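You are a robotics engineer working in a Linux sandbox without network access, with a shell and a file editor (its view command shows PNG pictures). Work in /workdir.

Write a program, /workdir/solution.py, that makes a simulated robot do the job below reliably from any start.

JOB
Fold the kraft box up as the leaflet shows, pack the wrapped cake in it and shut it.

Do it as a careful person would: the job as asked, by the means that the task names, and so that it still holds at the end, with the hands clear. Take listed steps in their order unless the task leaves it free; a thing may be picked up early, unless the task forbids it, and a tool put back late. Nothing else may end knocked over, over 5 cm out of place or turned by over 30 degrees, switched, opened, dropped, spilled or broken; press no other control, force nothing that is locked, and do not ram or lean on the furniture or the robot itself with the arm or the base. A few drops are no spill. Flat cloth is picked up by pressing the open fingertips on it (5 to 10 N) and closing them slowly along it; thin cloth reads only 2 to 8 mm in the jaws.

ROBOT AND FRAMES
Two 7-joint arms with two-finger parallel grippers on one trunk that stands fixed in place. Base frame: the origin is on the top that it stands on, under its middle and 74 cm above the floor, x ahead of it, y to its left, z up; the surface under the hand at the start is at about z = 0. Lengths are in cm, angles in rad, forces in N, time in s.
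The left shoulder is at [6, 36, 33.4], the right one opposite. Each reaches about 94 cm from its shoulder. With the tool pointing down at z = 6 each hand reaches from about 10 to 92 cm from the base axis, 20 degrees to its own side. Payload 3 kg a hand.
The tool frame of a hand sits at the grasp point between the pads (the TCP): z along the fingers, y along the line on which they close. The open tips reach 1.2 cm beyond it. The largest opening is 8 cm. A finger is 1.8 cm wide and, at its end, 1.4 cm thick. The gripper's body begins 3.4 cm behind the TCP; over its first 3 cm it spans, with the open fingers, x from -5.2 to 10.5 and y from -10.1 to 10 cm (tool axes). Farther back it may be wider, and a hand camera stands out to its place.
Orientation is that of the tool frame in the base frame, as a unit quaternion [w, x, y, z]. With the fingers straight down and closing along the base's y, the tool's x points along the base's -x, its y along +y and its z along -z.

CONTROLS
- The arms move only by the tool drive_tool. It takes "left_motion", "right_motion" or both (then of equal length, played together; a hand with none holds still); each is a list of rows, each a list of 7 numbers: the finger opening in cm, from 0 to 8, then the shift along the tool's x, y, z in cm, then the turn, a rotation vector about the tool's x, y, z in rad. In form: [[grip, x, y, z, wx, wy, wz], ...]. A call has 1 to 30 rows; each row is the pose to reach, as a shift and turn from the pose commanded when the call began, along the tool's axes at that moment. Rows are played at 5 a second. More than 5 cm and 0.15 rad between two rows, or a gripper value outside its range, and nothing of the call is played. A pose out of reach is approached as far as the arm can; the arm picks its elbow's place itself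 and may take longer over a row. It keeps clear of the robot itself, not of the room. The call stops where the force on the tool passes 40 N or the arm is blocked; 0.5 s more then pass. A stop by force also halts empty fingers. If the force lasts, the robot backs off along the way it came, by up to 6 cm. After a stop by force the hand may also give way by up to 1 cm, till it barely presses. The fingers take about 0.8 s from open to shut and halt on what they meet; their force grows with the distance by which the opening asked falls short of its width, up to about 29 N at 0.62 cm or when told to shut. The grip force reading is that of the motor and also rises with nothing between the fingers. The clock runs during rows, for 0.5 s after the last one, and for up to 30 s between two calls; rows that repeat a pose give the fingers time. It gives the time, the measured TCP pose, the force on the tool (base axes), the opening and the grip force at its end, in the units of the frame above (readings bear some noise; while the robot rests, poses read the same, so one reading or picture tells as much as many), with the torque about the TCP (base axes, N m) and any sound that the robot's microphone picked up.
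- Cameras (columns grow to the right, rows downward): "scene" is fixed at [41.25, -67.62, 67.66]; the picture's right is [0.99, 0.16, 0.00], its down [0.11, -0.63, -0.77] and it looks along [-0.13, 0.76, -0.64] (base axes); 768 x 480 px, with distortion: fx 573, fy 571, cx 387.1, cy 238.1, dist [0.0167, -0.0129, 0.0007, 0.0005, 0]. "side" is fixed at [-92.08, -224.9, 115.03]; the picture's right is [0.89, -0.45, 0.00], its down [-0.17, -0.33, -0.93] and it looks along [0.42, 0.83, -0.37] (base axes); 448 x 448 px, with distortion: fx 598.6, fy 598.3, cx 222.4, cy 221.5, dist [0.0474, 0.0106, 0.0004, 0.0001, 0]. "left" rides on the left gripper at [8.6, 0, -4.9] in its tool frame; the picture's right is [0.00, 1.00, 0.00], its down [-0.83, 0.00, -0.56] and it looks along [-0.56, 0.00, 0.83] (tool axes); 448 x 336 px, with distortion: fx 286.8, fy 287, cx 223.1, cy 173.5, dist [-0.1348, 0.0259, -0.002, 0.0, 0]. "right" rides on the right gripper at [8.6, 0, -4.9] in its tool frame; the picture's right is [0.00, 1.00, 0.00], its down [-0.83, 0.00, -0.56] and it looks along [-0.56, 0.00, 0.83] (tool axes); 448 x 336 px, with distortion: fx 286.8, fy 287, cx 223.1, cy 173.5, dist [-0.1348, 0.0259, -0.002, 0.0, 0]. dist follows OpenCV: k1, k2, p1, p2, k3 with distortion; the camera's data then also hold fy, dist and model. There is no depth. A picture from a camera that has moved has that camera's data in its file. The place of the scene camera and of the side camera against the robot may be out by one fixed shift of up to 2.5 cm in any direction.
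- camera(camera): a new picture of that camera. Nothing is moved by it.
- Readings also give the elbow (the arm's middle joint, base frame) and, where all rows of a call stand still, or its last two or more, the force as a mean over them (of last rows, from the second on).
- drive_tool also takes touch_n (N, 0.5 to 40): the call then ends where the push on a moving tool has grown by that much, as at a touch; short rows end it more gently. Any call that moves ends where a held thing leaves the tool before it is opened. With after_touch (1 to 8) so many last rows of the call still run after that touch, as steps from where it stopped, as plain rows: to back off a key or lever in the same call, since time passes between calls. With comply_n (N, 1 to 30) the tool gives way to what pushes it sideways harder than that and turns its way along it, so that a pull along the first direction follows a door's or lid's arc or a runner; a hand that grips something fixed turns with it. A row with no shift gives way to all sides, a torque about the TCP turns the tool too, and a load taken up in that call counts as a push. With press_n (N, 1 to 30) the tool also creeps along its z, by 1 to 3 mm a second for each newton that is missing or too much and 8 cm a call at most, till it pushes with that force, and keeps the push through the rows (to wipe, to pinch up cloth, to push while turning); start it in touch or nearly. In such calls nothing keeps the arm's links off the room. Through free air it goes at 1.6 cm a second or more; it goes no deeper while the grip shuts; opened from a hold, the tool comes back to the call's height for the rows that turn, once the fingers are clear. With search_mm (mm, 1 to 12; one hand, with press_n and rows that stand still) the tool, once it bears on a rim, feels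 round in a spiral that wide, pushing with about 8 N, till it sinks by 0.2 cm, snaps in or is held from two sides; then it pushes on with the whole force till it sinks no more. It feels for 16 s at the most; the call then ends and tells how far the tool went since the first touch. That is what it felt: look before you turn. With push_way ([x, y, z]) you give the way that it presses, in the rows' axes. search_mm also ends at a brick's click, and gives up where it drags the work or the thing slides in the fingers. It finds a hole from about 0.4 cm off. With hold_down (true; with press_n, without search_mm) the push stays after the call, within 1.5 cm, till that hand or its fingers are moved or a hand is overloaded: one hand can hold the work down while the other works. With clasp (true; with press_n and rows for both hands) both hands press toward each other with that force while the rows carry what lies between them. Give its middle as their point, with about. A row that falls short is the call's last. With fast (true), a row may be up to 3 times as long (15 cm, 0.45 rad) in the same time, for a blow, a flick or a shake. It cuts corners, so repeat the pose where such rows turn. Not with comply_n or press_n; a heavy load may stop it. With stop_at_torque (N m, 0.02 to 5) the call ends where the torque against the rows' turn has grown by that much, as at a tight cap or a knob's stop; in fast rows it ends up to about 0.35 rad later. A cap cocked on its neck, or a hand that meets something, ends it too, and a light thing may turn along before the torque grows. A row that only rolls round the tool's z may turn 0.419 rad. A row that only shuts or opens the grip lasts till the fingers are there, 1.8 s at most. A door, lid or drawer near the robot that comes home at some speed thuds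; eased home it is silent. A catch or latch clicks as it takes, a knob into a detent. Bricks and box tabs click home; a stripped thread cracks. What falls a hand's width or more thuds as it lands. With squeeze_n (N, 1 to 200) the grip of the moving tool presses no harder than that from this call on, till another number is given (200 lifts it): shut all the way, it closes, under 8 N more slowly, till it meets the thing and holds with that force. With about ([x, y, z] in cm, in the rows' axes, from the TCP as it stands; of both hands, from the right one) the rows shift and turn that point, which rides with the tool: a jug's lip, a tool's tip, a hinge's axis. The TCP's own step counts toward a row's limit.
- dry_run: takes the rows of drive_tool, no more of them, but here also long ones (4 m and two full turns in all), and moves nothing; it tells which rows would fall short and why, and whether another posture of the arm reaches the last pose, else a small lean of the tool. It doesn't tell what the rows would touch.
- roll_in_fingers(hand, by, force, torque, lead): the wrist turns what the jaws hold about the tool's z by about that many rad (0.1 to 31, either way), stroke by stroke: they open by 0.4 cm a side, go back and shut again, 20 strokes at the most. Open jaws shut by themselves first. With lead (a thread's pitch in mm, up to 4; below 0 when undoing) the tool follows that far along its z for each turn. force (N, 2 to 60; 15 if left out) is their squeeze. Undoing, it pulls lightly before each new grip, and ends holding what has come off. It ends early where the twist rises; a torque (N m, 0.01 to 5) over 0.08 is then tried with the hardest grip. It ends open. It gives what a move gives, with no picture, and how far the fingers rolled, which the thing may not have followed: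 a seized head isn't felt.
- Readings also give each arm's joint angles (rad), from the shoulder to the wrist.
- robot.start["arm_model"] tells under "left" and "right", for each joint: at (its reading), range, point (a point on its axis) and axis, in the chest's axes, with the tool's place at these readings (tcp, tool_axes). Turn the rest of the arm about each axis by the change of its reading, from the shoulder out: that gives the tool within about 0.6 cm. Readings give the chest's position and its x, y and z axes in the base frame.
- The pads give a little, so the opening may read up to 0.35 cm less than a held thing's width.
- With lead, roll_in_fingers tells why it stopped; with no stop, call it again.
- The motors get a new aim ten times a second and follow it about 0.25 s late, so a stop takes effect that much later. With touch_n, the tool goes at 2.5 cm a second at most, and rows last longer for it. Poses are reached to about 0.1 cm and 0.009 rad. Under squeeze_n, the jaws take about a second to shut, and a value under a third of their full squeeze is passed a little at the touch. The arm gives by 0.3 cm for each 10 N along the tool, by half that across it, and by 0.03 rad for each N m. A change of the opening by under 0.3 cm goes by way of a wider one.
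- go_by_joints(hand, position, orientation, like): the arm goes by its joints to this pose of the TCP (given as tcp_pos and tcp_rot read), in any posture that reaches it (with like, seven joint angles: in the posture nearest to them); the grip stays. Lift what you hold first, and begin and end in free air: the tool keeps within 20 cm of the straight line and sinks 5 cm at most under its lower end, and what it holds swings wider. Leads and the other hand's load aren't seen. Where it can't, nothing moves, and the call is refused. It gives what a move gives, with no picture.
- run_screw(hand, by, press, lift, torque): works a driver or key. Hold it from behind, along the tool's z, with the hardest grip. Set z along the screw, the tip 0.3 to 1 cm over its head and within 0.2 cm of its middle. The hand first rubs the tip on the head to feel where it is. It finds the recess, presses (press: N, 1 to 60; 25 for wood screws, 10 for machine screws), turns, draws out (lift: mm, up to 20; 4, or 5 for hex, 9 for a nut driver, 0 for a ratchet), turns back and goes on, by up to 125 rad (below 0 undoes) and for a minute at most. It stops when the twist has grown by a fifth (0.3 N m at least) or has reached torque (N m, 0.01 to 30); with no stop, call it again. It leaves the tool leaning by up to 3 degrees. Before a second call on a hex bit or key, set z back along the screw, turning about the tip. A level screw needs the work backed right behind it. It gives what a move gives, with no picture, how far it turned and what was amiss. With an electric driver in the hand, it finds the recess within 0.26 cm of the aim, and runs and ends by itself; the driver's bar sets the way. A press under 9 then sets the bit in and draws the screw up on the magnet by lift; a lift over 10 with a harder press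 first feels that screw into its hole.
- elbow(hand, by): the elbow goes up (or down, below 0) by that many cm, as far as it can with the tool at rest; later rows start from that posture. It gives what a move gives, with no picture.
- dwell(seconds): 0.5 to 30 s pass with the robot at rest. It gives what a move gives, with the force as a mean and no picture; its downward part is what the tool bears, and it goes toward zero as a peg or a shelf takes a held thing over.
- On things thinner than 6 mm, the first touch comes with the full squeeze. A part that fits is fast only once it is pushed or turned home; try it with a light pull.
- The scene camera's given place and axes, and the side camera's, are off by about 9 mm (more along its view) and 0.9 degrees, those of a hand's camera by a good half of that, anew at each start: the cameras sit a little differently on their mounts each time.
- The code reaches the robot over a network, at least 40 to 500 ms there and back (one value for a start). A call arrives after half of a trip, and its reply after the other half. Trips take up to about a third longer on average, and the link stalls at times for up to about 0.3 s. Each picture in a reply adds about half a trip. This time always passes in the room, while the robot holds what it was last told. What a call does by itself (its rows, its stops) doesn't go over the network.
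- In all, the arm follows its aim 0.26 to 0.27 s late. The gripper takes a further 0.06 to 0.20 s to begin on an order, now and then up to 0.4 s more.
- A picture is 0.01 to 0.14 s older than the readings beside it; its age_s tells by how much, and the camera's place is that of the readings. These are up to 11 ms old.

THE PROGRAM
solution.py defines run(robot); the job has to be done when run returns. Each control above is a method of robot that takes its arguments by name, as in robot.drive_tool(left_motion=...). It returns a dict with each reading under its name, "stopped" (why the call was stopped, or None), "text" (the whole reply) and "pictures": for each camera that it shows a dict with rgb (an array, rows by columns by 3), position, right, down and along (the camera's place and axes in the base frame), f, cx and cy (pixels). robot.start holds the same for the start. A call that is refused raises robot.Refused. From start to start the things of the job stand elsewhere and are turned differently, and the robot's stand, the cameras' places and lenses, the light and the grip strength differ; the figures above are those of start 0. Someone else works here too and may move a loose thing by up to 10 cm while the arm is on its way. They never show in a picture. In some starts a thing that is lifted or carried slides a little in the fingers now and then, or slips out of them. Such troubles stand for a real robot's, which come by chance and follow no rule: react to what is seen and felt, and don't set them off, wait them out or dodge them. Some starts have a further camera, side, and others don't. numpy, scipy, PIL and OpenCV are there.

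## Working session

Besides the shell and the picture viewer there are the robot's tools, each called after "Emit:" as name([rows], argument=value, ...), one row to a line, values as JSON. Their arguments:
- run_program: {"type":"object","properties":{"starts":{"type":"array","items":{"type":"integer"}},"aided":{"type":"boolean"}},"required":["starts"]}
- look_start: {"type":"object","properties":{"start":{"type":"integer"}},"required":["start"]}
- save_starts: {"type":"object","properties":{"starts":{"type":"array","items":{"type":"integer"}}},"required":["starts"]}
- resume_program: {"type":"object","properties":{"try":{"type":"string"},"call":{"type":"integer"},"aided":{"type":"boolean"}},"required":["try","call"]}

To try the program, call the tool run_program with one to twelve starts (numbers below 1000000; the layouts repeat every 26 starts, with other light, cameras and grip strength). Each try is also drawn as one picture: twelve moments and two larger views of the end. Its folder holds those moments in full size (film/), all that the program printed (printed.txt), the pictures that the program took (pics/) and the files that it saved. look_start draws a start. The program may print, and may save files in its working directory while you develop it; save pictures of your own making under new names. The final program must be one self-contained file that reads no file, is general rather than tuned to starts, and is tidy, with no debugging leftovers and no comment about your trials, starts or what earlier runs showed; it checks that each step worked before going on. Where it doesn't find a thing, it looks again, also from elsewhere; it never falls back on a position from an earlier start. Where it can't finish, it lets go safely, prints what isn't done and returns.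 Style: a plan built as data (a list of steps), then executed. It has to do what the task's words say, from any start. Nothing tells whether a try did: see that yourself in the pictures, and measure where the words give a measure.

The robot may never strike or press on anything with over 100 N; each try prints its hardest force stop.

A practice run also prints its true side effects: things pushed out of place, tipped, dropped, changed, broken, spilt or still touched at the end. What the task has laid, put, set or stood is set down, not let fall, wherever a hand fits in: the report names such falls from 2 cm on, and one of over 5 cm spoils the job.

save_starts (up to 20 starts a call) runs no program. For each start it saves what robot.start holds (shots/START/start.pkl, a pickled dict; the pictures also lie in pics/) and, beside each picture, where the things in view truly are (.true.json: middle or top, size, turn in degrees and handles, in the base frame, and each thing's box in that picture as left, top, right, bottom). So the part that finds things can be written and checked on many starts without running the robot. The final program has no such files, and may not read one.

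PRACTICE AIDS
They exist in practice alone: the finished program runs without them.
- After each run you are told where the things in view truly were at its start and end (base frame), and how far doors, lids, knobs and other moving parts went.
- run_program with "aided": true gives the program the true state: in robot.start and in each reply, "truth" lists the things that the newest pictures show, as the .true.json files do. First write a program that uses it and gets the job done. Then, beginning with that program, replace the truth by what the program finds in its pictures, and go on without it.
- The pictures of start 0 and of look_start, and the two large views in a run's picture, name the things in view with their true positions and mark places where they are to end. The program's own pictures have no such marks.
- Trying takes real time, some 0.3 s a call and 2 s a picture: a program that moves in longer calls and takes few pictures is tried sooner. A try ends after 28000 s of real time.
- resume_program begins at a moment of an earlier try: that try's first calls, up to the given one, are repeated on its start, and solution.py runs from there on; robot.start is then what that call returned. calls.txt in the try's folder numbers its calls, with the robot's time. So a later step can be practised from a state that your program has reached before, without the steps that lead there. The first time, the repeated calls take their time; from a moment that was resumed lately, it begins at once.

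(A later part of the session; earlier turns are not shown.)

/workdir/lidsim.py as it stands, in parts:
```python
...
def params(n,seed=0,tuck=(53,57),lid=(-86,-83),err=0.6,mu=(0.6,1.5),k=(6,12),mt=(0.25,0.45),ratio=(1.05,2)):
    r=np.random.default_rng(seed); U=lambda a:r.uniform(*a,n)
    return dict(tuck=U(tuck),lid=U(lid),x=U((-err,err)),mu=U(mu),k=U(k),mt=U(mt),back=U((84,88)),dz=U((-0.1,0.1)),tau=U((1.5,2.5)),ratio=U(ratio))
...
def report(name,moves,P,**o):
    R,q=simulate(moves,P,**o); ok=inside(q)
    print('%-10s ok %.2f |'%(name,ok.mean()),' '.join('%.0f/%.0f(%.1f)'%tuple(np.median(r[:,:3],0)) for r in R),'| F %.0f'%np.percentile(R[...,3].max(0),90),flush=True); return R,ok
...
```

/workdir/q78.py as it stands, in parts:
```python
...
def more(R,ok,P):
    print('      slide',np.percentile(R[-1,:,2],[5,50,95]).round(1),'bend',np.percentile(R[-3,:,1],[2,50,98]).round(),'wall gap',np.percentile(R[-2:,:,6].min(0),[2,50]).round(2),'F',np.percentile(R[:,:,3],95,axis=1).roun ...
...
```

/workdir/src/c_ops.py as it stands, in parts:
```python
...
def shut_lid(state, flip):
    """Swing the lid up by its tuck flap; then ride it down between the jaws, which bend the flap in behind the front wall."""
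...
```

```bash
cd /workdir && cat > q83.py <<'E'
from q79 import *
P=params(150,tuck=(52,63),**WW)
M=shut_lid({'back':85,'lid':-84,'tuck':55},1)['moves']
R,ok=report('src',M[1:-3],P); more(R,ok,P)
E
python3 q83.py; cat src/a_geo.py src/b_arm.py
```

```text
src        ok 0.98 | 20/69(-0.0) 42/113(-0.0) 42/113(-0.0) 59/113(-0.0) 71/105(-0.0) 86/92(-0.1) | F 8
      slide [-0.9 -0.1  0.2] bend [100. 113. 123.] wall gap [0.58 0.71] F [1. 7. 6. 6. 8. 7.] by [ 2 22]
       tuck 0.04 lid 0.05 x -0.22 mu 0.19 k -0.07 mt -0.14 back 0.15 dz -0.07 tau 0.06 ratio -0.03
import re
from contextlib import suppress
from functools import partial
from itertools import dropwhile, groupby, product

import cv2
import numpy as np
from scipy import ndimage, optimize, sparse
from scipy.linalg import block_diag
from scipy.sparse.csgraph import dijkstra
from scipy.spatial import cKDTree
from scipy.spatial.transform import Rotation

rad, norm = np.radians, np.linalg.norm
EU, EV, UP = np.eye(3)
SIDE = {'left': 1, 'right': -1}
OTHER = {'left': 'right', 'right': 'left'}


class Failed(Exception):
    """A step did not do what it should."""


class Blocked(Failed):
    """There is no room for a move."""


class Refused(Failed):
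    """The robot did not take a call."""


# ---------------------------------------------------------------- geometry

def vec(*x):
    return np.array(x, float)


def unit(v):
    return v / np.maximum(norm(v, axis=-1, keepdims=True), 1e-9)


def dot(a, b):
    return (a * b).sum(-1, keepdims=True)


def cos(degrees):
    return np.cos(rad(degrees))


def sin(degrees):
    return np.sin(rad(degrees))


def wrap(angle):
    return (angle + np.pi) % (2 * np.pi) - np.pi


def turn(rotvec):
    return Rotation.from_rotvec(rotvec).as_matrix()


def rotvec(R):
    return Rotation.from_matrix(R).as_rotvec()


def yawed(yaw):
    c, s, o = np.cos(yaw), np.sin(yaw), np.zeros_like(yaw)
    return np.stack([c, -s, o, s, c, o, o, o, o + 1], -1).reshape(np.shape(yaw) + (3, 3))


def tool(z, x):
    """Tool axes with the fingers along z and the camera on the side of x."""
    z = unit(np.asarray(z, float))
    x = unit(x - z * (x @ z))
    return np.c_[x, np.cross(z, x), z]


def placed(place, points):
    """Points of a thing that stands at place (x, y, yaw), in the base frame; place may be an array."""
    return points @ np.swapaxes(yawed(place[..., 2]), -1, -2) + (place * [1, 1, 0])[..., None, :]


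def posed(place, p, R):
    """A tool pose given in the frame of a thing at place, in the base frame."""
    Z = yawed(place[..., 2])
    return Z @ p + place * [1, 1, 0], Z @ R


def strides(a, b, step, angle=0.14):
    """The number of steps that the way from one waypoint (position, axes, opening) to another takes."""
    return max(1, int(np.ceil(max(norm(b[0] - a[0]) / step, norm(rotvec(a[1].T @ b[1])) / angle) - 1e-6)))


def between(a, b, count):
    """Waypoints in even steps from one waypoint to another."""
    spin, shares = rotvec(a[1].T @ b[1]), np.arange(1, count + 1) / count
    return [(a[0] + k * (b[0] - a[0]), a[1] @ turn(k * spin), a[2] + k * (b[2] - a[2])) for k in shares]


def apart(a, b):
    """How far two places of the box are from each other, at about its walls."""
    return norm([*(a - b)[:2], 12 * wrap(a[2] - b[2])])


def around(corners, step):
    """Points along a closed outline, at most step apart."""
    corners = np.asarray(corners, float)
    return np.concatenate([np.linspace(a, b, int(np.ceil(norm(b - a) / step)), endpoint=False)
                           for a, b in zip(corners, np.roll(corners, -1, 0))])


def rect(u0, u1, v0, v1):
    return [(u0, v0), (u1, v0), (u1, v1), (u0, v1)]


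# ---------------------------------------------------------------- the card
# Box frame: the middle of the base, u to the right, v toward the lid, z up.

CARD = 0.2
HALF_U, HALF_V, WALL = 8.58, 6.1, 7.18
EAR_U, TOP, INNER = 8.33, 0.48, 7.0
LID_V, LID, WING_U, WING, TUCK = HALF_V + WALL, 11.97, 7.75, 6.35, 6.6
TRAY, CAKE, LEAFLET = vec(13, 19, 1.2), vec(5.6, 12.5, 4.6), vec(42, 19.3, 26.5)
CAKE_GRIP, TRAY_FLOOR = 4.15, 0.4


def cut_panels():
    """Each panel of the flat blank: its parent, a point on its crease, its way out, its outline."""
    tuck_v, top_u = LID_V + LID, HALF_U + WALL
    tuck = [(7.35, 0), (7.35, 4.9), (6.8, 6.15), (5.5, TUCK + 0.1)]
    panels = {
        'base': (None, None, None, rect(-HALF_U, HALF_U, -HALF_V, HALF_V)),
        'front': ('base', -HALF_V * EV, -EV, rect(-EAR_U, EAR_U, -LID_V, -HALF_V)),
        'back': ('base', HALF_V * EV, EV, rect(-EAR_U, EAR_U, HALF_V, LID_V)),
        'lid': ('back', LID_V * EV, EV, rect(-WING_U, WING_U, LID_V, tuck_v)),
        'tuck': ('lid', tuck_v * EV, EV, [(s * u, tuck_v + v) for s in (1, -1) for u, v in tuck[::s]])}
    ear = [(EAR_U, 6.3), (14, 6.3), (14, 11.5), (11.7, 12.9), (EAR_U, 13.1)]
    wing = [(WING_U, 13.5), (10, 14.1), (12, 15.6), (14.15, 18.4), (14.15, 22.5), (WING_U, 24.9)]
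    inner = [(top_u + TOP + u, v) for u, v in ((0, -5.9), (INNER, -5.55), (INNER, 5.55), (0, 5.9))]
    for s in (1, -1):
        for name, parent, crease, outline in (
                ('front ear', 'front', EAR_U, [(u, -v) for u, v in ear]),
                ('back ear', 'back', EAR_U, ear),
                ('wing', 'lid', WING_U, wing),
                ('outer', 'base', HALF_U, rect(HALF_U, top_u, -HALF_V, HALF_V)),
                ('top', ('outer', s), top_u, rect(top_u, top_u + TOP, -HALF_V, HALF_V)),
                ('inner', ('top', s), top_u + TOP, inner)):
            panels[name, s] = (parent, s * crease * EU, s * EU, [(s * u, v) for u, v in outline])
    return panels


PANELS = cut_panels()


def hinged(angles):
    """Turn and shift of every panel from its flat place, for crease angles in degrees."""
    frames = {}
    for name, (parent, crease, way, _) in PANELS.items():
        R, t = np.eye(3), CARD / 2 * UP
        if parent:
            R, t = frames[parent]
            bend = turn(np.cross(way, UP) * rad(angles.get(name, 0)))
            R, t = R @ bend, t + R @ (crease - bend @ crease)
        frames[name] = R, t
    return frames


def folded(angles):
    """Corners of every panel in the box frame."""
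    return {name: np.pad(PANELS[name][3], ((0, 0), (0, 1))) @ R.T + t for name, (R, t) in hinged(angles).items()}


def card_points(*states):
    """Points along the card's edges, in all of the given states of its creases."""
    points = np.concatenate([around(c, 2.5) for angles in states for c in folded(angles).values()])
    return points[np.unique(np.round(points / 2.0), axis=0, return_index=True)[1]]


# ---------------------------------------------------------------- the arms

HAND = np.array(
    [(0, 0, 0, 1.6), (0, 0, -2.6, 2.4)]
    + [(0, y, z, 3.0) for y in (-7.4, -3.7, 0, 3.7, 7.4) for z in (-6.2, -9)] + [(0, y, -11.6, 3.0) for y in (-6.2, 6.2)]
    + [(-3.6, 0, -6.6, 2.4), (5, 0, -8, 1.9), (7.4, 0, -7.3, 1.9), (9.7, 0, -6.6, 2.1)]
    + [(0, 0, -14, 4.6), (0, 0, -18, 4.6), (0, 0, -22, 4.9), (0, 0, -25, 5.5)])
RADII = np.r_[HAND[:, 3], 4.8, 5.4, 6.2, 5.6, 5.2, 6.5, 6.5, 6.5, 7, 5.7, 5.7, 6.5, 6.5]
SWAY = np.r_[0.5 + 0 * HAND[:, 3], 0.5, 0.5, 0.5, 0.6, 0.7, 1, 1, 1.2, 1.2, 0.7, 0.7, 1, 0.7]
LOWEST, HIGHEST = vec(-2.8, -1.65, -2.8, 0.75, -2.75, -0.5, -3.54), vec(2.8, 1.65, 2.8, 3.03, 2.75, 3, 1.97)
LEVER, ARM_LEVER = vec(10, 10, 10, 30, 10, 15, 15), vec(55, 55, 35, 45, 25, 25, 11)
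LINKS = np.array([(0, 0, 0), (0, 0, 0), (0, 0, 31.6), (8.25, 0, 0), (-8.25, 0, 38.4), (0, 0, 0), (-8.8, 0, 10.7)])


def shoulder(hand):
    return vec(6, 36 * SIDE[hand], 33.4)


def cover(hand, p, R, elbow, wrist, fore, y6):
    """Centres of the spheres that cover an arm; fore runs along the forearm and y6 along the wrist's hinge."""
    S, mid, bulge = shoulder(hand), wrist - 22 * fore, -SIDE[hand] * y6
    hinge = 5.6 * unit(np.cross(elbow - S, wrist - elbow))
    links = [(p - 20.7 * R[..., 2] + wrist) / 2, wrist, *(wrist + (8 - k / 12) * bulge - k * fore for k in (0, 6, 12)),
             mid, (2 * mid + elbow) / 3, (mid + 2 * elbow) / 3, elbow, elbow + hinge, elbow - hinge,
             (2 * elbow + S) / 3, (elbow + 2 * S) / 3]
    return np.concatenate([p[..., None, :] + HAND[:, :3] @ np.swapaxes(R, -1, -2), np.stack(links, -2)], -2)


def linked(hand, q):
    """Tool poses for rows of joint angles, and each joint's place, frame and axis."""
    p, R, joints = shoulder(hand), np.eye(3), []
    for i, link in enumerate(LINKS):
        axis = EV if i % 2 else -SIDE[hand] * UP
        p, R = p + R @ link, R @ turn(q[:, i:i + 1] * axis)
        joints.append((p, R, R @ axis))
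    return p + 10 * R[..., 2], R, joints


def forward(hand, q):
    """Tool poses and covering spheres for rows of joint angles."""
    p, R, joints = linked(hand, q)
    return p, R, cover(hand, p, R, joints[3][0], joints[4][0], joints[4][1][..., 2], joints[4][1][..., 1])


def follow(hand, q, p, R):
    """Rows of joint angles after the tool has been driven to poses close by: the arm takes the least change of its joints."""
    for _ in range(2):
        at, axes, joints = linked(hand, q)
        J = np.stack([np.c_[np.cross(axis, at - point) / 100, axis] for point, _, axis in joints], -1)
        miss = np.c_[(p - at) / 100, rotvec(R @ np.swapaxes(axes, 1, 2))]
        q = q + dot(np.swapaxes(J, 1, 2), np.linalg.solve(J @ np.swapaxes(J, 1, 2) + 1e-5 * np.eye(6), miss[..., None]).swapaxes(1, 2))[..., 0]
    return q


def spun(v, axis, angle):
    along = dot(v, axis) * axis
    return along + np.cos(angle) * (v - along) + np.sin(angle) * np.cross(axis, v)


def spare_reach(q):
    """How far joint angles are from the ends of their ranges, roughly in cm at the tool."""
    return np.minimum((q - LOWEST) * LEVER, (HIGHEST - q) * LEVER).min(-1)


def posture(hand, p, R):
    """The elbow-up posture for tool poses: joint angles, spare reach, spheres."""
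    s, S, x, z = SIDE[hand], shoulder(hand), R[..., 0], R[..., 2]
    a, b = np.hypot(31.6, 8.25), np.hypot(38.4, 8.25)
    lead_a, lead_b = np.arctan2(8.25, 31.6), np.arctan2(8.25, 38.4)
    flange = p - 20.7 * z
    offset = ahead = unit(np.cross(z, np.cross(UP, flange - S)))
    aside = np.cross(ahead, z)
    for last in (False, False, False, True):
        wrist = flange - 8.8 * offset
        d = wrist - S
        out, D = unit(d * [1, 1, 0]), np.clip(norm(d, axis=-1, keepdims=True), 8, 71.5)
        q2 = np.arctan2(dot(d, out), d[..., 2:]) - np.arccos((a * a + D * D - b * b) / (2 * a * D)) - lead_a
        q4 = np.pi + lead_a + lead_b - np.arccos((a * a + b * b - D * D) / (2 * a * b))
        fore = out * np.sin(q2 + q4) + UP * np.cos(q2 + q4)
        if not last:
            u, v = dot(fore, ahead), dot(fore, aside)
            offset = unit(v * aside + ahead * (u + (0.3 - np.minimum(u, 0)) * np.maximum(1 - (v / 0.4) ** 2, 0)))
    line, y6 = unit(d), np.cross(offset, z)
    level = dot(fore, line) * dot(line, y6)
    u, v = dot(fore, y6) - level, dot(np.cross(line, fore), y6)
    share = -level / np.maximum(np.hypot(u, v), 1e-9)
    swing = np.arctan2(v, u) - np.copysign(np.arccos(np.clip(share, -1, 1)), v)
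    fore, y4, upper, bent = (spun(w, line, swing) for w in (
        fore, np.cross(UP, out), *(out * np.sin(k) + UP * np.cos(k) for k in (q2, q2 + lead_a))))
    y2 = unit(np.cross(UP, upper + 1e-6 * out))
    y2 = y2 * np.copysign(1, dot(y2, y4))
    q = np.concatenate([
        s * np.arctan2(y2[..., :1], y2[..., 1:2]), np.arctan2(dot(upper, np.cross(y2, UP)), upper[..., 2:]),
        -s * np.arctan2(dot(y4, np.cross(upper, y2)), dot(y4, y2)), q4,
        -s * np.arctan2(dot(y6, np.cross(fore, y4)), dot(y6, y4)), np.arctan2(dot(fore, offset), dot(fore, z)),
        wrap(-s * np.arctan2(dot(x, y6), -dot(x, offset)) + 0.785) - 0.785], -1)
    spare = np.minimum.reduce([spare_reach(q), 10 * (1 - abs(swing[..., 0])), 20 * (0.97 - abs(share[..., 0]))])
    return q, spare, cover(hand, p, R, S + a * bent, wrist, fore, y6)


def arm_gap(P, Q, radii=RADII):
    """Least gap between two arms' spheres."""
    d = (P * P).sum(-1)[..., :, None] + (Q * Q).sum(-1)[..., None, :] - 2 * P @ np.swapaxes(Q, -1, -2)
    return (np.sqrt(np.maximum(d, 0)) - radii[:, None] - radii).min((-1, -2))


def body_gap(P, own=0):
    """Distance of points to the robot's mast and columns; an arm, on side own, is kept further off their feet."""
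    def post(back, front, side, top, radius):
        return np.sqrt((x - np.clip(x, back, front)) ** 2 + (y - side) ** 2 + np.maximum(z - top, 0) ** 2) - radius

    x, y, z = P[..., 0], P[..., 1], P[..., 2]
    d = np.minimum(post(-8, -0.5, 0, 6.4, 5.6), post(3.2 - 0.4 * z, 0.75 - 0.14 * z, 0, z, np.interp(z, [10, 32], [3.3, 1.1])))
    for s in (1, -1):
        d = np.minimum(d, post(-1, 6, 36 * s, 12, 11.3 if own else 9.3))
        if s != own:
            r = np.hypot(x - 6, y - 36 * s)
            d = np.minimum(d, np.minimum(np.maximum(r - 7.5, z - 33), np.hypot(r, z - 33.4) - 14.8))
    return d


def block_gap(P, place, size, sloped=False):
    """Distance of points to a block on the table; a sloped one leans back along its y."""
    X = (P - place * [1, 1, 0]) @ yawed(place[2])
    u, v, w = abs(X[..., 0]) - size[0] / 2, abs(X[..., 1]) - size[1] / 2, X[..., 2] - size[2]
    d = np.sqrt(np.maximum(u, 0) ** 2 + np.maximum(v, 0) ** 2 + np.maximum(w, 0) ** 2)
    d = d + np.minimum(np.maximum(np.maximum(u, v), w), 0)
    return np.maximum(d, 0.46 * X[..., 2] - 0.89 * (X[..., 1] + size[1] / 2)) if sloped else d
```

```bash
cd /workdir && cat src/d_plan.py
```

```text
# ---------------------------------------------------------------- where and how to work

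AMPLE, SCANT = 2.2, -0.5
SHELF_DEPTH, SHELF_HEIGHT, TABLE_END = 24, 74, 69
NUDGES = np.array([(0, 0, 0), (0, -1.3, 0), (0.7, -0.5, 0.02), (-0.7, -0.5, -0.02), (0, 0.5, 0)])
NO_CARD = cKDTree(-99 * UP[None])


def park_way(hand):
    return vec(32, 48 * SIDE[hand], 36), tool(-UP, -EU), 8


def grasps_in(state):
    """The ways to hold the box: by an upright flap that a hand can get at, else by pressing on it."""
    found = []
    for flap, ways in PINCHES.items():
        if state.get(flap, 0) > 35:
            points = card_points(state)
            found += [(flap, *way) for way in ways if hand_gap(pinch_path(state, (flap, *way))[0], points) > 0]
    return found or PRESSES


def can_slide(state, grasp):
    """The loaded box is too heavy to be led by its lid."""
    return grasp[0] == 'front' or 'cake' not in state


def key_frames(moves, first):
    """The pairs of hand poses that a fold passes through, the most different first; a parked hand is left out."""
    now, frames = dict(first), []
    for _, paths, _ in moves:
        for ways in zip(*paths.values()):
            now.update(zip(paths, ways))
            frames.append(dict(now))
    marks = np.array([[np.r_[f[r][0], 12 * f[r][1].ravel()] if r in f else np.full(12, 99.0) for r in ('work', 'hold')]
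                      for f in frames])
    chosen, far = [], norm(marks - marks[0], axis=-1).max(-1) % 200 + 1e3
    while far.max() > 2.5:
        chosen.append(far.argmax())
        far = np.minimum(far, norm(marks - marks[chosen[-1]], axis=-1).max(-1))
    return [frames[i] for i in chosen]


class Room:
    """What stands about on the table, and how much room that leaves to the card and the arms (cm)."""

    def __init__(self, low=(-38, -61), high=(58, 61), edges=None, things=()):
        """low, high: the walls; edges: the table's along x, once it has been seen; things: name -> (place, size)."""
        self.low, self.high, self.edges, self.things = vec(*low), vec(*high), edges, dict(things)
        self.parked = {h: posture(h, *park_way(h)[:2])[2] for h in SIDE}

    def without_cake(self):
        return Room(self.low, self.high, self.edges, {k: v for k, v in self.things.items() if k != 'cake'})

    def things_gap(self, P):
        """Distance of points to the walls, a shelf along them and the things; an unseen table may bear tall things anywhere."""
        x, y = (np.minimum(P[..., i] - self.low[i], self.high[i] - P[..., i]) for i in (0, 1))
        d = np.minimum(np.minimum(x, y), np.maximum(x - SHELF_DEPTH, SHELF_HEIGHT - P[..., 2]))
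        for name, (place, size) in self.things.items():
            d = np.minimum(d, block_gap(P, place, size, sloped=name == 'leaflet'))
        return d if self.edges else np.minimum(d, P[..., 2] - LEAFLET[2])

    def on_table(self, places, points):
        x, y, _ = np.moveaxis(placed(places, points), -1, 0)
        return np.minimum.reduce([x - self.edges[0], self.edges[1] - x, TABLE_END - abs(y)]).min(-1)

    def card_room(self, places, points):
        room = np.empty(len(places))
        for i in range(0, len(places), 2000):
            P = placed(places[i:i + 2000], points)
            room[i:i + 2000] = np.minimum(self.things_gap(P).min(-1), body_gap(P[:, points[:, 2] > 0.5]).min(-1, initial=99) + 0.5)
        return 0.6 + 0.8 * room

    def clearance(self, hand, S):
        """Distance of an arm's spheres to the robot's body and the things."""
        return (np.minimum(body_gap(S, SIDE[hand]), self.things_gap(S)) - RADII)[..., :-2].min(-1)

    def arm_room(self, hand, p, R):
        q, spare, S = posture(hand, p, R)
        return np.minimum(spare, self.clearance(hand, S)), S, q

    def frame_room(self, places, ways):
        """Room for hands whose waypoints are given in the box frame; a hand without one is parked."""
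        room, spheres = np.full(len(places), np.inf), dict(self.parked)
        for hand, (p, R, _) in ways.items():
            mine, spheres[hand], _ = self.arm_room(hand, *posed(places, p, R))
            room = np.minimum(room, mine)
        live = room > -1
        left, right = (S[live] if S.ndim == 3 else S for S in spheres.values())
        room[live] = np.minimum(room[live], arm_gap(left, right, RADII + SWAY))
        return room

    def entry_room(self, places, state, hand, grasp):
        """Room for a hand on its way into a grasp."""
        first = press_way(*grasp) if grasp in PRESSES else pinch_path(state, grasp)[0]
        return np.minimum(*(self.arm_room(hand, *posed(places, *way[:2]))[0] for way in (first, backed(first, 7))))

    def exit_room(self, places, state):
        """Room for the best of the grasps by which the box could be moved on."""
        return np.max([np.minimum(self.frame_room(places, {hand: grasp_way(state, grasp)}),
                                  self.entry_room(places, state, hand, grasp))
                       for hand, grasp in product(SIDE, grasps_in(state)) if can_slide(state, grasp)], 0)

    def fold_room(self, places, room, job, worker, state, least=SCANT):
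        """Room for a fold at each place; room is what the card alone has there."""
        hands = {'work': worker, 'hold': OTHER[worker]}
        room = np.minimum.reduce([room, self.on_table(places, job['ground']),
                                  *(-self.on_table(places, point[None]) for point in job['void'])])
        for frame in key_frames(job['moves'], {'hold': grasp_way(state, job['grasp'])} if job['grasp'] else {}):
            live = np.flatnonzero(room > least)
            if len(live):
                ways = {hands[role]: way for role, way in frame.items()}
                room[live] = np.minimum(room[live], self.frame_room(places[live], ways))
        return room

    def rehearse(self, places, job, worker, state):
        """Room for a fold at each place, in the postures that the arms come into as they follow their tools."""
        hands, room = {'work': worker, 'hold': OTHER[worker]}, np.full(len(places), np.inf)
        at, q, spheres = {}, {}, dict(self.parked)
        first = [move('enter', hold=grasp_way(state, job['grasp']))] if job['grasp'] else []
        for kind, paths, _ in first + job['moves']:
            for ways in zip(*paths.values()):
                for hand, way in zip(map(hands.get, paths), ways):
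                    if kind in ('enter', 'travel'):
                        q[hand] = posture(hand, *posed(places, *way[:2]))[0]
                    else:
                        for p, R, _ in between(at[hand], way, strides(at[hand], way, 4, 0.2)):
                            q[hand] = follow(hand, q[hand], *posed(places, p, R))
                    at[hand], spheres[hand] = way, forward(hand, q[hand])[2]
                    room = np.minimum.reduce([room, spare_reach(q[hand]), self.clearance(hand, spheres[hand])])
                room = np.minimum(room, arm_gap(*spheres.values(), RADII + SWAY))
        return room

    def steady_room(self, places, job, worker, state):
        """The rehearsed room at each place; less where a small error in the place would cost much of it."""
        near = places[:, None] + NUDGES @ np.swapaxes(yawed(places[:, 2]), 1, 2)
        room = self.rehearse(near.reshape(-1, 3), job, worker, state).reshape(len(places), -1)
        return (room + 1.4 * NUDGES.any(1)).min(1)

    def cake_access(self, places, points):
        """Room that the card leaves to a hand that is to pick the cake up."""
        if 'cake' not in self.things:
            return np.inf
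        cake, P = self.things['cake'][0], placed(places, points)
        grip = best_grip(self.without_cake(), NO_CARD, cake, SIDE, True)[2]
        beside = cKDTree(placed(cake, hand_bodies(cake_ways(grip)))).query(P, distance_upper_bound=8)[0].min(-1) - 4
        return np.minimum(beside, 0.4 * (norm((P - cake)[..., :2], axis=-1).min(-1) - 9))


def shortfall(room):
    return np.maximum(AMPLE - room, 0) ** 2


class Routes:
    """The cheapest ways to slide the card from its place to any other, with changes of grasp."""

    def __init__(self, room, place, state, held, shunned=()):
        """held: the present grasp; shunned: grasps and folds that have failed."""
        self.room, self.state, self.shunned, self.flat = room, state, shunned, grasps_in(state) == PRESSES
        self.points = card_points(state)
        self.grasps = list(product(SIDE, grasps_in(state)))
        self.least = min(0.3, self.card_room(place[None])[0] - 0.7)
        steps = np.arange(-4, 41, 2.0) + place[0] % 2, np.arange(-31, 31, 2.0) + (place[1] + 1) % 2
        grid = np.stack(np.meshgrid(*steps, place[2] + rad(np.arange(0, 10 if self.flat else 360, 10)), indexing='ij'), -1)
        self.places = grid.reshape(-1, 3)
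        self.start = np.argmin(norm(self.places - place, axis=1))
        self.places[self.start] = place
        n, card = len(self.places), self.card_room(self.places)
        live = np.flatnonzero(card > self.least)
        index = np.arange(n).reshape(grid.shape[:3])
        a = np.r_[index[1:].ravel(), index[:, 1:].ravel(), index.ravel()]
        b = np.r_[index[:-1].ravel(), index[:, :-1].ravel(), np.roll(index, 1, 2).ravel()]
        rows, columns, costs = [], [], []
        for k, grasp in enumerate(self.grasps, 1):
            arm = np.full(n, -np.inf)
            arm[live] = self.grasp_room(self.places[live], grasp)
            good, cost = arm > 0.3, 0.2 + 0.1 * shortfall(np.maximum(np.minimum(arm, card), -5))
            link, takes = good[a] & good[b] & can_slide(state, grasp[1]), np.flatnonzero(good)
            takes = takes[room.entry_room(self.places[takes], state, *grasp) > 0]
            rows += [k * n + a[link], takes]
            columns += [k * n + b[link], k * n + takes]
            costs += [(cost[a] + cost[b])[link] / 2, 3 + 5 * cost[takes] + 15 * shunned.count(grasp)]
        first = self.start + (n * self.layer(held) if held in self.grasps else 0)
        graph = sparse.csr_matrix((np.hstack([9, *costs]), (np.hstack([first, *rows]), np.hstack([self.start, *columns]))),
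                                  shape=(n * (len(self.grasps) + 1),) * 2)
        cost, self.before = dijkstra(graph, False, first, return_predecessors=True)
        self.cost = cost.reshape(-1, n)

    def card_room(self, places):
        ground = np.pad(rect(-3, 3, -3, 9 if self.flat else 3), ((0, 0), (0, 1)))
        return np.minimum(self.room.card_room(places, self.points), self.room.on_table(places, ground))

    def grasp_room(self, places, grasp):
        way = grasp_way(self.state, grasp[1])
        room = self.room.frame_room(places, {grasp[0]: way})
        return np.minimum(room, self.room.on_table(places, way[0][None]) - 4) if self.flat else room

    def layer(self, grasp):
        return 1 + self.grasps.index(grasp) if grasp else 0

    def legs(self, goal, grasp):
        """The way to a place as a list of (grasp, places), with needless corners cut."""
        n, nodes = len(self.places), [self.layer(grasp) * len(self.places) + goal]
        while self.before[nodes[-1]] >= 0:
            nodes.append(self.before[nodes[-1]])
        return [(self.grasps[k - 1], self.straightened(self.grasps[k - 1], self.places[[i % n for i in run]]))
                for k, run in groupby(nodes[::-1], lambda i: i // n) if k]

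    def straightened(self, grasp, places):
        def room(P):
            return np.minimum(self.card_room(P), self.grasp_room(P, grasp))

        places[:, 2] = np.unwrap(places[:, 2])
        had, path, i = np.minimum(room(places), AMPLE), [places[:1]], 0
        while i < len(places) - 1:
            for j in range(len(places) - 1, i, -1):
                line = np.linspace(places[i], places[j], 2 + int(norm((places[j] - places[i]) * [1, 1, 16]) / 1.5))[1:]
                if j == i + 1 or room(line).min() > had[i:j + 1].min() - 0.2:
                    break
            path.append(line)
            i = j
        return np.concatenate(path)


def choose(routes, jobs, reluctance=1, favoured=SIDE):
    """The variant of a fold, the working hand and the place that leave most room for least sliding about."""
    def price(live, spare):
        return np.where(spare > SCANT, effort[live] + 6 * shortfall(spare), np.inf)

    best, room, cards = (np.inf,), routes.room, {}
    reached = np.flatnonzero(np.isfinite(routes.cost).any(0))
    places = routes.places[reached]
    for job, worker in product(jobs, SIDE):
        key, grasp = repr(job['states']), (OTHER[worker], job['grasp']) if job['grasp'] else None
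        if grasp and grasp not in routes.grasps:
            continue
        if key not in cards:
            cards[key] = room.card_room(places, card_points(*job['states']))
            if 'cake' in job['after'] or routes.flat:
                cards[key] = np.minimum(cards[key], room.exit_room(places, {**routes.state, **job['after']}) - 1)
            if 'cake' in job['after']:
                cards[key] = np.minimum(cards[key], room.cake_access(places, routes.points))
        effort = reluctance * (routes.cost[routes.layer(grasp), reached] + 60 * (worker not in favoured))
        effort += 15 * routes.shunned.count((worker, job['choice']))
        live = np.flatnonzero(price(..., cards[key]) < best[0])
        if not len(live):
            continue
        spare = room.fold_room(places[live], cards[key][live], job, worker, routes.state)
        cost = price(live, spare)
        few = np.argsort(cost)[:min(60, (cost < best[0]).sum())]
        if len(few):
            live, spare = live[few], np.minimum(spare[few], room.steady_room(places[live[few]], job, worker, routes.state))
            cost = price(live, spare)
            if cost.min() < best[0]:
                best = cost.min(), job, worker, grasp, reached[live[cost.argmin()]], spare[cost.argmin()]
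    if len(best) == 1:
        raise Failed('there is no place with room for it')
    _, job, worker, grasp, goal, spare = best
    return job, worker, routes.legs(goal, grasp), spare


def detours(hand, ends, count, random):
    """Postures to pass through between two others: drawn back or up from either, and high over the way between."""
    share = np.r_[np.arange(count) % 2, random.random(count)][:, None]
    p, R, _ = forward(hand, ends[0] + share * (ends[1] - ends[0]))
    up = random.random((count, 1))
    p[:count] += random.uniform(2, 15, (count, 1)) * (up * UP - (1 - up) * R[:count, :, 2]) + random.normal(0, 1.5, (count, 3))
    p[count:] += random.normal(0, 10, (count, 3)) + 10 * UP
    R[count::2] = yawed(random.uniform(-np.pi, np.pi, len(R[count::2]))) @ tool(-UP, EU)
    q = np.r_[posture(hand, p, R)[0], ends[np.arange(count) % 2] + random.normal(0, 0.25, (count, 7))]
    return q[spare_reach(q) > 0]


def clear_way(hand, ends, gaps, random, direct=True):
    """Postures from one end to the other, joined by straight runs in joint space that keep clear of everything.

    gaps(q) gives the arm's distance to each kind of obstacle; close to an end it may be as small as it is there."""
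    def free(q):
        far = norm((q[:, None] - ends) * ARM_LEVER, axis=-1, keepdims=True)
        return (gaps(q) > np.minimum(want, (had - 0.2 + slope * far).min(1))).all(-1)

    had = gaps(ends)
    for want, slope, count in ((4, 0.2, 20), (2.5, 0.15, 30), (2, 0.1, 50), (1.2, 0.05, 80), (0.6, 0.02, 120)):
        stops = detours(hand, ends, count, random)
        nodes, checked = np.r_[ends, stops[free(stops)]], set()
        lengths = norm((nodes[:, None] - nodes) * ARM_LEVER, axis=-1) + 20
        lengths[0, 1] = lengths[1, 0] = lengths[0, 1] * direct
        for _ in range(5 * count):
            before, path = dijkstra(lengths, indices=1, return_predecessors=True)[1], [0]
            while before[path[-1]] >= 0:
                path.append(before[path[-1]])
            if len(path) == 1:
                break
            for i, j in zip(path, path[1:]):
                if (i, j) not in checked and not free(np.linspace(nodes[i], nodes[j], int(lengths[i, j] / 2))).all():
                    lengths[i, j] = lengths[j, i] = 0
                    break
                checked.add((i, j))
            else:
                return nodes[path]
    raise Blocked('there is no clear way for an arm')


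def doorstep(hand, q, gaps):
    """A posture with more room about it than q, from which the tool can be driven straight to where it is at q."""
    p, R, _ = forward(hand, q[None])
    ways = unit(np.array([way for way in product((-1, 0, 1), repeat=3) if any(way)]))
    Q, free, least, best = np.tile(q, (len(ways), 1)), True, np.minimum(gaps(q[None]), 2) - 0.2, (-np.inf, q)
    for distance in range(2, 13, 2):
        Q = follow(hand, Q, p + distance * ways, R)
        room, miss = gaps(Q), norm(forward(hand, Q)[0] - p - distance * ways, axis=1)
        free &= (room > least).all(1) & (spare_reach(Q) > 0) & (miss < 0.2)
        worth = np.where(free, np.minimum(room.min(1), 5) - 0.1 * distance, -np.inf)
        if worth.max() > best[0]:
            best = worth.max(), Q[worth.argmax()]
    return best[1]


def hops(hand, a, b):
    """Postures that cut a run in joint space into hops that take the tool little off the straight line."""
    p = forward(hand, np.linspace(a, b, 9))[0]
    if norm(p - np.linspace(p[0], p[-1], 9), axis=1).max() < 12 and p[:, 2].min() > p[[0, -1], 2].min() - 3.5:
        return [b]
    return hops(hand, a, (a + b) / 2) + hops(hand, (a + b) / 2, b)


def headroom(card, places):
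    """How far the card keeps off the space above the cake and the fingers beside it, at each of the cake's places."""
    return cKDTree(card.data[:, :2]).query(placed(places, ring(6, 6.3, 0))[..., :2])[0].min(-1) - 1.5


def cake_ways(grip):
    """The poses of a hand on its way to a grip, in the cake's frame; after a skew grip the cake is turned square to the jaws."""
    first, skew = cake_grip(*grip), vec(0, 0, rad(grip[3]))
    turned = [(*posed(skew, p, R), opening) for p, R, opening in (first, cake_grip(*grip[:3]))]
    return [first, backed(first, 3.5), backed(first, 7), *turned * bool(grip[3])]


def hand_bodies(ways):
    return np.concatenate([p + HAND[2:, :3] @ R.T for p, R, _ in ways])


def cake_room(room, card, hand, places, grip):
    """Room for a hand that has a grip on the cake, at each of the cake's places."""
    ways = cake_ways(grip)
    body, radii = hand_bodies(ways), np.tile(HAND[2:, 3], len(ways))
    near = np.minimum(card.query(placed(places, body))[0], body[:, 2] + 0.5) - radii
    return np.minimum.reduce([near.min(-1), *(room.frame_room(places, {hand: way}) for way in ways[:1] + ways[2:])])


def best_grip(room, card, place, hands, slanted):
    """The grip that picks the cake up with most room; a slanted one will do only to shift it."""
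    grips = product((0, 2, -2, 3.5, -3.5), BOTH, range(-36, 37, 6), (0, 12, -12, 20, -20)) if slanted else product([0], BOTH, [0], [0])
    options = []
    for hand, grip in product(hands, list(grips)):
        spare = cake_room(room, card, hand, place[None], grip)[0]
        options.append((6 * shortfall(spare) + grip[0] ** 2 / 3 + abs(grip[2]) / 20 + abs(grip[3]) / 4, spare, hand, grip))
    return min(options)[1:]


def resting_place(room, card, place, first, grip, second):
    """A free place on the way to the box where the first hand can set the cake down from a slanted grip, and a hand,
    preferably the second, can take it upright."""
    steps = np.arange(-30, 61, 2.5), np.arange(-80, 81, 2.5), place[2] + rad(np.arange(-180, 180, 20))
    places = np.stack(np.meshgrid(*steps), -1).reshape(-1, 3)
    rim = np.pad(around(rect(-4.2, 4.2, -6.3, 6.3), 4.2), ((0, 0), (0, 1)), constant_values=1)
    places = places[room.on_table(places, rim) > 2]
    P = placed(places, rim)
    free = np.minimum(np.minimum(room.things_gap(P), body_gap(P) - 2).min(-1), headroom(card, places))
    places, free = places[free > 1], free[free > 1]
    free = np.minimum(free, cake_room(room, card, first, places, (*grip[:3], 0)))
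    spare = np.array([np.minimum(free, np.maximum(*(cake_room(room, card, hand, places, (0, flip, 0, 0)) for flip in BOTH)) - 1)
                      for hand in (second, OTHER[second])])
    if spare.max(initial=-1) < 0:
        return None
    behind = (places[:, 0] < 4) * np.where(abs(places[:, 1]) < 36, 250, 150)
    way = norm((places - place) * [1, 1, 8], axis=1) + 0.6 * card.query(places * [1, 1, 0])[0] + behind
    return places[np.argmin((6 * shortfall(spare) + [[0], [10]]).min(0) + 0.1 * way)]
```

```bash
cd /workdir && cat src/f_see.py
```

```text
# ---------------------------------------------------------------- where to look from

LENS_AT, LENS = vec(8.6, 0, -4.9), np.c_[vec(0, 1, 0), vec(-0.829, 0, -0.559), vec(-0.559, 0, 0.829)]
BODY = np.array(
    [(x, 0, z, 5.6) for x in (0, -7) for z in (3, 8)] + [(-0.4 * (z - 8), 0, z, 3.2) for z in range(12, 90, 4)]
    + [(x, 36 * s, z, 9.8) for s in BOTH for x in (-1, 6) for z in (3, 9)]
    + [(6, 36 * s, z, 8.5) for s in BOTH for z in (17, 25, 33)])


def hidden(eye, points, spheres):
    """Which points lie behind any of the spheres (x, y, z, radius) as seen from the eye."""
    rays, centres = points - eye, spheres[:, :3] - eye
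    nearest = unit(rays) @ centres.T
    along = np.clip(nearest, 0, norm(rays, axis=-1, keepdims=True))
    return (dot(centres, centres).T - 2 * along * nearest + along ** 2 < spheres[:, 3] ** 2).any(-1)


def blockers(arms, hand):
    """The spheres of the robot that may come into the view of a hand's camera."""
    spheres = [np.c_[S, RADII][len(HAND) + 2 if name == hand else 0:] for name, S in arms.items()]
    return np.concatenate([BODY, *spheres])


def finger_spheres(p, R, opening):
    joints = np.array([(0, s * (opening / 2 + y), z) for s in BOTH for y, z in ((0.7, 0.4), (0.9, -0.7), (1.4, -1.9), (1.9, -3.2))])
    return np.c_[p + joints @ R.T, np.full(len(joints), 1.35)]


def viewpoints(target, distances):
    """Tool poses that aim a hand's camera at a target from above."""
    for yaw, tilt, distance in product(range(0, 360, 20), (-20, 0, 17, 32), distances):
        R = yawed(rad(yaw)) @ tool(-UP, EU) @ turn(rad(tilt) * EV)
        yield target - R @ (LENS_AT + distance * LENS @ vec(0, -0.1, 1)), R


def in_sight(p, R, points, spheres):
    """Which points a hand's camera sees from a tool pose."""
    eye = p + R @ LENS_AT
    x, y, z = ((points - eye) @ R @ LENS).T
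    return (abs(x) < 0.8 * z) & (y > -0.6 * z) & (y < 0.35 * z) & ~hidden(eye, points, spheres)


# ---------------------------------------------------------------- finding things in pictures

CANVAS = 500, 380
MIDDLE = (vec(*CANVAS) - 1) / 2
CARD_WARMTH = 0.19, 0.235


class Camera:
    """What is learnt about a hand's camera: how it sits on its mount, and how warm the table looks to it."""

    def __init__(self):
        self.mount, self.table = np.zeros(6), (0, 0)

    def learn_table(self, views, points):
        """Take the table's colour from points of which most lie on bare table."""
        red = [view.at(np.where(view.burnt < 0.9, view.warmth[0], np.nan), points) for view in views]
        green = [view.at(view.warmth[1], points) for view in views]
        self.table = np.nanpercentile(red, 35), np.nanpercentile(green, 10)


class View:
    """A picture without distortion, as warmth, which shadows hardly change; the robot is blanked out.

    Warmth is red against green; where red is overexposed, green against blue stands in."""

    def __init__(self, camera, picture, spheres, edges=None):
        """edges: the table's along x; beyond them there may be things that look like card."""
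        self.camera, self.f, self.eye = camera, picture['f'], vec(*picture['position'])
        self.axes = np.array([picture[name] for name in ('right', 'down', 'along')], float).T
        lens = np.array([[self.f, 0, picture['cx']], [0, picture['fy'], picture['cy']], [0, 0, 1]])
        ideal = np.array([[self.f, 0, MIDDLE[0]], [0, self.f, MIDDLE[1]], [0, 0, 1]])
        maps = cv2.initUndistortRectifyMap(lens, vec(*picture['dist']), None, ideal, CANVAS, cv2.CV_32FC1)
        rgb = cv2.GaussianBlur(np.asarray(picture['rgb'], np.float32), (0, 0), 0.7)
        rgb = cv2.remap(rgb, *maps, cv2.INTER_LINEAR, borderValue=(np.nan,) * 3)
        pixels = np.stack(np.meshgrid(*(np.arange(1.5, n, 4) for n in CANVAS)), -1)
        rays = np.dstack([(pixels - MIDDLE) / self.f, np.ones(pixels.shape[:2])]) @ self.axes.T
        ground = self.eye + rays * self.eye[2] / np.maximum(-rays[..., 2:], 0.1)
        covered = hidden(self.eye, ground.reshape(-1, 3), spheres).reshape(pixels.shape[:2])
        rgb[covered.repeat(4, 0).repeat(4, 1)] = np.nan
        self.on_table = (np.digitize(ground[..., 0], edges) == 1).repeat(4, 0).repeat(4, 1) if edges else True
        self.warmth = -np.diff(np.log(rgb.transpose(2, 0, 1) + 6), axis=0)
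        self.burnt = np.clip((rgb[..., 0] - 240) / 10, 0, 1)

    def shade(self, level=0.0, gain=1.0, limit=np.inf):
        """Warmth above a level, on a scale with the table at 0, card at 1, the cake near 3 and the tray near -4."""
        red, green = ((self.warmth[i] - self.camera.table[i]) / CARD_WARMTH[i] for i in (0, 1))
        return np.clip(gain * (red + self.burnt * np.maximum(green - red, 0) - level), -limit, limit)

    def pixels(self, points):
        mount = self.camera.mount
        X = (points - self.eye - self.axes @ mount[:3]) @ (self.axes @ turn(mount[3:]))
        return self.f * X[..., :2] / np.maximum(X[..., 2:], 0.5) + MIDDLE

    def at(self, image, points):
        return sample(image, self.pixels(points), 0)


def sample(image, pixels, order=1):
    return ndimage.map_coordinates(image, [pixels[..., 1], pixels[..., 0]], order=order, cval=np.nan)


def filled(outlines):
    mask = np.zeros(CANVAS[::-1], np.float32)
    for outline in outlines:
        cv2.fillPoly(mask, [np.int32(np.clip(outline, -2e4, 2e4) * 8)], 1, shift=3)
    return mask


def search(views, pattern, centre, spans, steps):
    """The place near centre at which a pattern scores best, and that score per sighting."""
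    points, weights, level, gain, bias = pattern
    images, steps = [view.shade(level, gain, 1) + bias for view in views], vec(*steps)
    ticks = [np.arange(-(span // step), span // step + 1) * step for span, step in zip(spans, steps)]
    places = centre + np.stack(np.meshgrid(*ticks), -1).reshape(-1, 3)
    for level in range(1, 6):
        P = placed(places, points)
        scores = sum(np.nan_to_num(view.at(values, P)) @ weights for view, values in zip(views, images))
        best = places[np.argsort(-scores)[:240 // level ** 2]]
        places = (best[:, None] + np.array(list(product((-1, 0, 1), repeat=3))) * steps / 2 ** level).reshape(-1, 3)
    centre = best[0]
    seen = sum(np.isfinite(view.at(values, placed(centre, points))) @ abs(weights) for view, values in zip(views, images))
    return centre, scores.max() / (seen + 0.2 * abs(weights).sum())


def edge_weights(polygons):
    """A matrix that turns the corners of polygons into points along their edges, and where each polygon's points end."""
    blocks = []
    for corners in polygons:
        own = np.eye(len(corners))
        counts = np.ceil(norm(np.roll(corners, -1, 0) - corners, axis=1) / 0.7).astype(int)
        blocks.append(np.concatenate([np.linspace(a, b, n, endpoint=False) for a, b, n in zip(own, np.roll(own, -1, 0), counts)]))
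    return block_diag(*blocks), np.cumsum([len(block) for block in blocks])[:-1]


def outline_errors(view, image, pixels, ends, reach):
    """The points on a shape's outline, their outward normals, and how far out the picture's edge lies (nan: none found)."""
    outlines = np.split(pixels, ends)
    normals = unit(np.concatenate([np.roll(o, -1, 0) - o for o in outlines])) @ [[0, 1], [-1, 0]]
    mask = filled(outlines)
    side = sample(mask, pixels - 2.5 * normals, 0) - sample(mask, pixels + 2.5 * normals, 0)
    chosen = np.flatnonzero((abs(side) > 0.5) & np.isfinite(sample(image, pixels)))
    normals = normals[chosen] * side[chosen, None]
    profile = sample(image, pixels[chosen, None] + np.arange(-reach - 3.5, reach + 4)[:, None] * normals[:, None])
    drops = profile[:, :-1] - profile[:, 1:]
    windows = np.nan_to_num(np.lib.stride_tricks.sliding_window_view(drops, 7, 1), nan=-9)
    offsets = np.arange(-reach, reach + 1)
    heights = windows @ vec(0.4, 0.8, 1, 1, 1, 0.8, 0.4)
    best = (np.minimum(heights, 0.9) * (1 - 0.5 * abs(offsets) / reach) + 0.1 * windows[..., 3]).argmax(1)
    rows = np.arange(len(chosen))
    mass = np.maximum(windows[rows, best], 0) ** 2
    errors = offsets[best] + mass @ np.arange(-3, 4) / (mass.sum(1) + 1e-9)
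    return chosen, normals, np.where(heights[rows, best] > 0.3, errors, np.nan)


def fit(views, shape, guess, doubt, level=0, sign=1, reaches=(24, 16, 10, 7, 5, 4, 4)):
    """Fit the outline of the polygons shape(x) to the edges of something warm (or cold, by sign).

    Gives x, how uncertain it is, and the share of the outline in view that lies on such an edge."""
    weights, ends = edge_weights(shape(guess))
    images = [view.shade(level, sign, 1.3) for view in views]

    def project(x):
        points = weights @ np.concatenate(shape(x))
        return [view.pixels(points) for view in views]

    x = guess
    for reach in reaches:
        nudged = [project(x + 0.01 * step) for step in np.diag(doubt)]
        slopes, errors = [], []
        for k, pixels in enumerate(project(x)):
            chosen, normals, found = outline_errors(views[k], images[k], pixels, ends, reach)
            slopes.append(np.array([((moved[k] - pixels)[chosen] * normals).sum(1) for moved in nudged]).T / 0.01)
            errors.append(found)
        slopes, errors = np.concatenate(slopes), np.concatenate(errors)
        J, e, step = slopes[np.isfinite(errors)], errors[np.isfinite(errors)], np.zeros(len(x))
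        for _ in range(5):
            trust = 0.1 / (1 + ((e - J @ step) / (0.3 * reach)) ** 2) ** 2 / max(1, reach / 7) ** 2
            spread = np.linalg.inv(J.T @ (trust[:, None] * J) + np.eye(len(x)))
            step = spread @ (J.T @ (trust * e) + (guess - x) / doubt)
        x = x + doubt * step
    shape(x)
    return x, doubt * np.sqrt(np.diag(spread)), (abs(e - J @ step) < 2.5).sum() / (len(errors) + 5)


def block(size, place):
    """The faces of a block at place (x, y, yaw, height of its underside)."""
    low, high = (np.c_[rect(-size[0] / 2, size[0] / 2, -size[1] / 2, size[1] / 2), np.full(4, place[3] + z)] for z in (0, size[2]))
    return [placed(place[:3], face) for face in (high, *(np.array([low[i - 1], low[i], high[i], high[i - 1]]) for i in range(4)))]


def pattern(inside, outside, level, gain, bias=0):
    """Points that should lie above a level of warmth, and points that should not; with bias 1 only the former add to the score."""
    weights = np.r_[np.ones(len(inside)), np.full(len(outside), -len(inside) / max(len(outside), 1))]
    return np.array([*inside, *outside]), weights, level, gain, bias


def ring(u, v, z):
    return np.pad(around(rect(-u, u, -v, v), 3), ((0, 0), (0, 1)), constant_values=z)


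def on_leaflet(us, heights):
    return [(u, 13.9 * h - LEAFLET[1] / 2, h * LEAFLET[2]) for u in us for h in heights]


def card_pattern(angles):
    points = np.concatenate([c.mean(0) + k * (around(c, 2) - c.mean(0)) for c in folded(angles).values() for k in (0.85, 0.4)])
    return pattern(points[np.unique(np.round(points / 3.5), axis=0, return_index=True)[1]], [], 0.62, 5)


TRAY_PATTERN = pattern(ring(5.6, 8.6, 0.9), ring(8, 11, 0), -1.5, -1, 1)
CAKE_PATTERN = pattern([(u, v, 4.8) for u in (-1.8, 0, 1.8) for v in (-5.3, -3.3, 3.3, 5.3)],
                       [*ring(4.5, 8, 4), *((u, v, 4.8) for u in (-1.8, 0, 1.8) for v in (-1, 1))], 1.5, 1)
LEAFLET_PATTERN = pattern(
    on_leaflet((-15, -12, -1.5, 1.5, 12, 15), (0.13, 0.23, 0.42, 0.5, 0.73, 0.77)),
    on_leaflet((-20, -6.8, 6.8, 20), (0.18, 0.46, 0.8)) + on_leaflet((-13.5, 0, 13.5), (0.02, 0.32, 0.62, 0.94)), 0.45, 2)


def fit_box(views, place, angles, doubt=(1.5, 1.5, 0.07)):
    """Fit the box's place and creases; the score grows with the card that the outline covers and the edges that agree."""
    names = list(PANELS)[1:]
    loose = [10 if name in angles and name[0] not in ('outer', 'top', 'inner') else 2 for name in names]

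    def shape(x):
        return [placed(x[:3], corners) for corners in folded(dict(zip(names, x[3:]))).values()]

    x, spread, agreement = fit(views, shape, np.r_[place, [angles.get(name, 0) for name in names]], np.r_[doubt, loose])
    covered = sum(np.nansum(np.minimum(view.shade(0.62, 5, 1), view.on_table)
                            * filled([view.pixels(around(c, 1)) for c in shape(x)])) for view in views)
    return dict(score=covered / 1e4 + agreement, agreement=agreement, place=x[:3], spread=spread[:3] @ [1, 1, 12],
                angles=dict(zip(names, x[3:])))


def calibrate(views, cameras, place):
    """Fit the flat blank's place together with the cameras' seats on their mounts."""
    def shape(x):
        for camera, mount in zip(cameras, x[3:].reshape(-1, 6)):
            camera.mount = mount
        return [placed(x[:3], corners) for corners in folded({}).values()]

    seats = np.tile(np.repeat([0.4, 0.007], 3), len(cameras))
    x, _, agreement = fit(views, shape, np.r_[place, 0 * seats], np.r_[2, 2, 0.1, seats])
    return x[:3], agreement


def find_tray(views, centre, spans, least):
    """The tray's place, or None if it is not in view."""
    place, sure = search(views, TRAY_PATTERN, centre, (*spans, np.pi / 2), (2.5, 2.5, rad(18)))
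    x, spread, agreement = fit(views, partial(block, TRAY), np.r_[place, 0], vec(1.5, 1.5, 0.15, 0.1), 0, -1)
    DEBUG.log('    tray %.2f/%.2f' % (sure, agreement), (place * [1, 1, 57.3]).round(1))
    if sure > least and agreement > 0.3 and spread[:3] @ [1, 1, 12] < 1.2:
        return x[:3]


def fit_cake(views, place, floor):
    """How well the brown top of the cake, on both sides of its label, fits near a place; and where."""
    def shape(x):
        return [placed(x[:3], np.c_[rect(-2.68, 2.68, s * 1.92, s * 6.15), np.full(4, x[3])]) for s in BOTH]

    x, _, agreement = fit(views, shape, np.r_[place, floor + CAKE[2]], vec(1.5, 1.5, 0.15, 0.1), 1.5)
    return agreement, x[:3]


def map_room(views, card):
    """The room as the pictures show it, or None where a thing is missing; card: points of the blank."""
    leaflet, sure = search(views, LEAFLET_PATTERN, vec(10, 0, 0), (60, 48, np.pi), (3, 3, rad(10)))
    tray = find_tray(views, vec(15, 0, 0), (33, 84), 0.3)
    DEBUG.log('   map_room leaflet %.2f' % sure)
    if sure < 0.25 or tray is None:
        return None
    xs, ys, behind = np.arange(-60, 81.0), np.arange(-110, 111.0), np.sign(leaflet[0])
    ground = np.dstack([*np.meshgrid(xs, ys, indexing='ij'), np.zeros((len(xs), len(ys)))])
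    shades = np.array([view.at(view.shade(), ground) for view in views])
    plain = np.where(abs(shades - 0.2) < 0.55, shades, np.nan)
    rise = np.convolve(median(plain[:, :, 45:-45].swapaxes(0, 1)), behind * vec(-1, -1, -1, 0, 1, 1, 1), 'same')
    front = xs[np.argmax(np.where((behind * xs < -2) & (behind * xs > -45), rise, -9))]
    back = behind * (behind * placed(leaflet, ring(*LEAFLET[:2] / 2, 0))[:, 0]).max()
    strip = (xs > min(front, back) + 2) & (xs < max(front, back))
    wall = median(shades[:, strip].transpose(2, 0, 1)) < -0.25
    left, right = (min(abs(ys[wall & (s * ys > 60)]), default=110) - 2 for s in BOTH)
    things = {'leaflet': (leaflet, LEAFLET), 'tray': (tray, TRAY), 'cake': (tray, CAKE + TRAY_FLOOR * UP)}
    odd = strip[:, None] & (abs(ys) < np.where(ys > 0, left, right)) & (np.fmin.reduce(shades) > 0.6) & (cKDTree(card).query(ground)[0] > 5)
    odd &= (block_gap(ground, tray, TRAY) > 2) & (block_gap(ground, leaflet, LEAFLET) > 4)
    odd = ndimage.binary_dilation(ndimage.binary_opening(odd, iterations=2), np.ones((5, 5)))
    for k, (rows, columns) in enumerate(ndimage.find_objects(ndimage.label(odd)[0])):
        x, y = xs[rows], ys[columns]
        things[k] = vec(x.mean(), y.mean(), 0), vec(len(x) - 2, len(y) - 2, 2.5)
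    low, high = sorted([back, -85 * behind])
    return Room((low, -right), (high, left), sorted([front, back]), things)


def median(rows):
    """The median of what is known in each row; 0 where nothing is."""
    return np.array([np.median(known) if len(known := row[np.isfinite(row)]) else 0 for row in rows])
```

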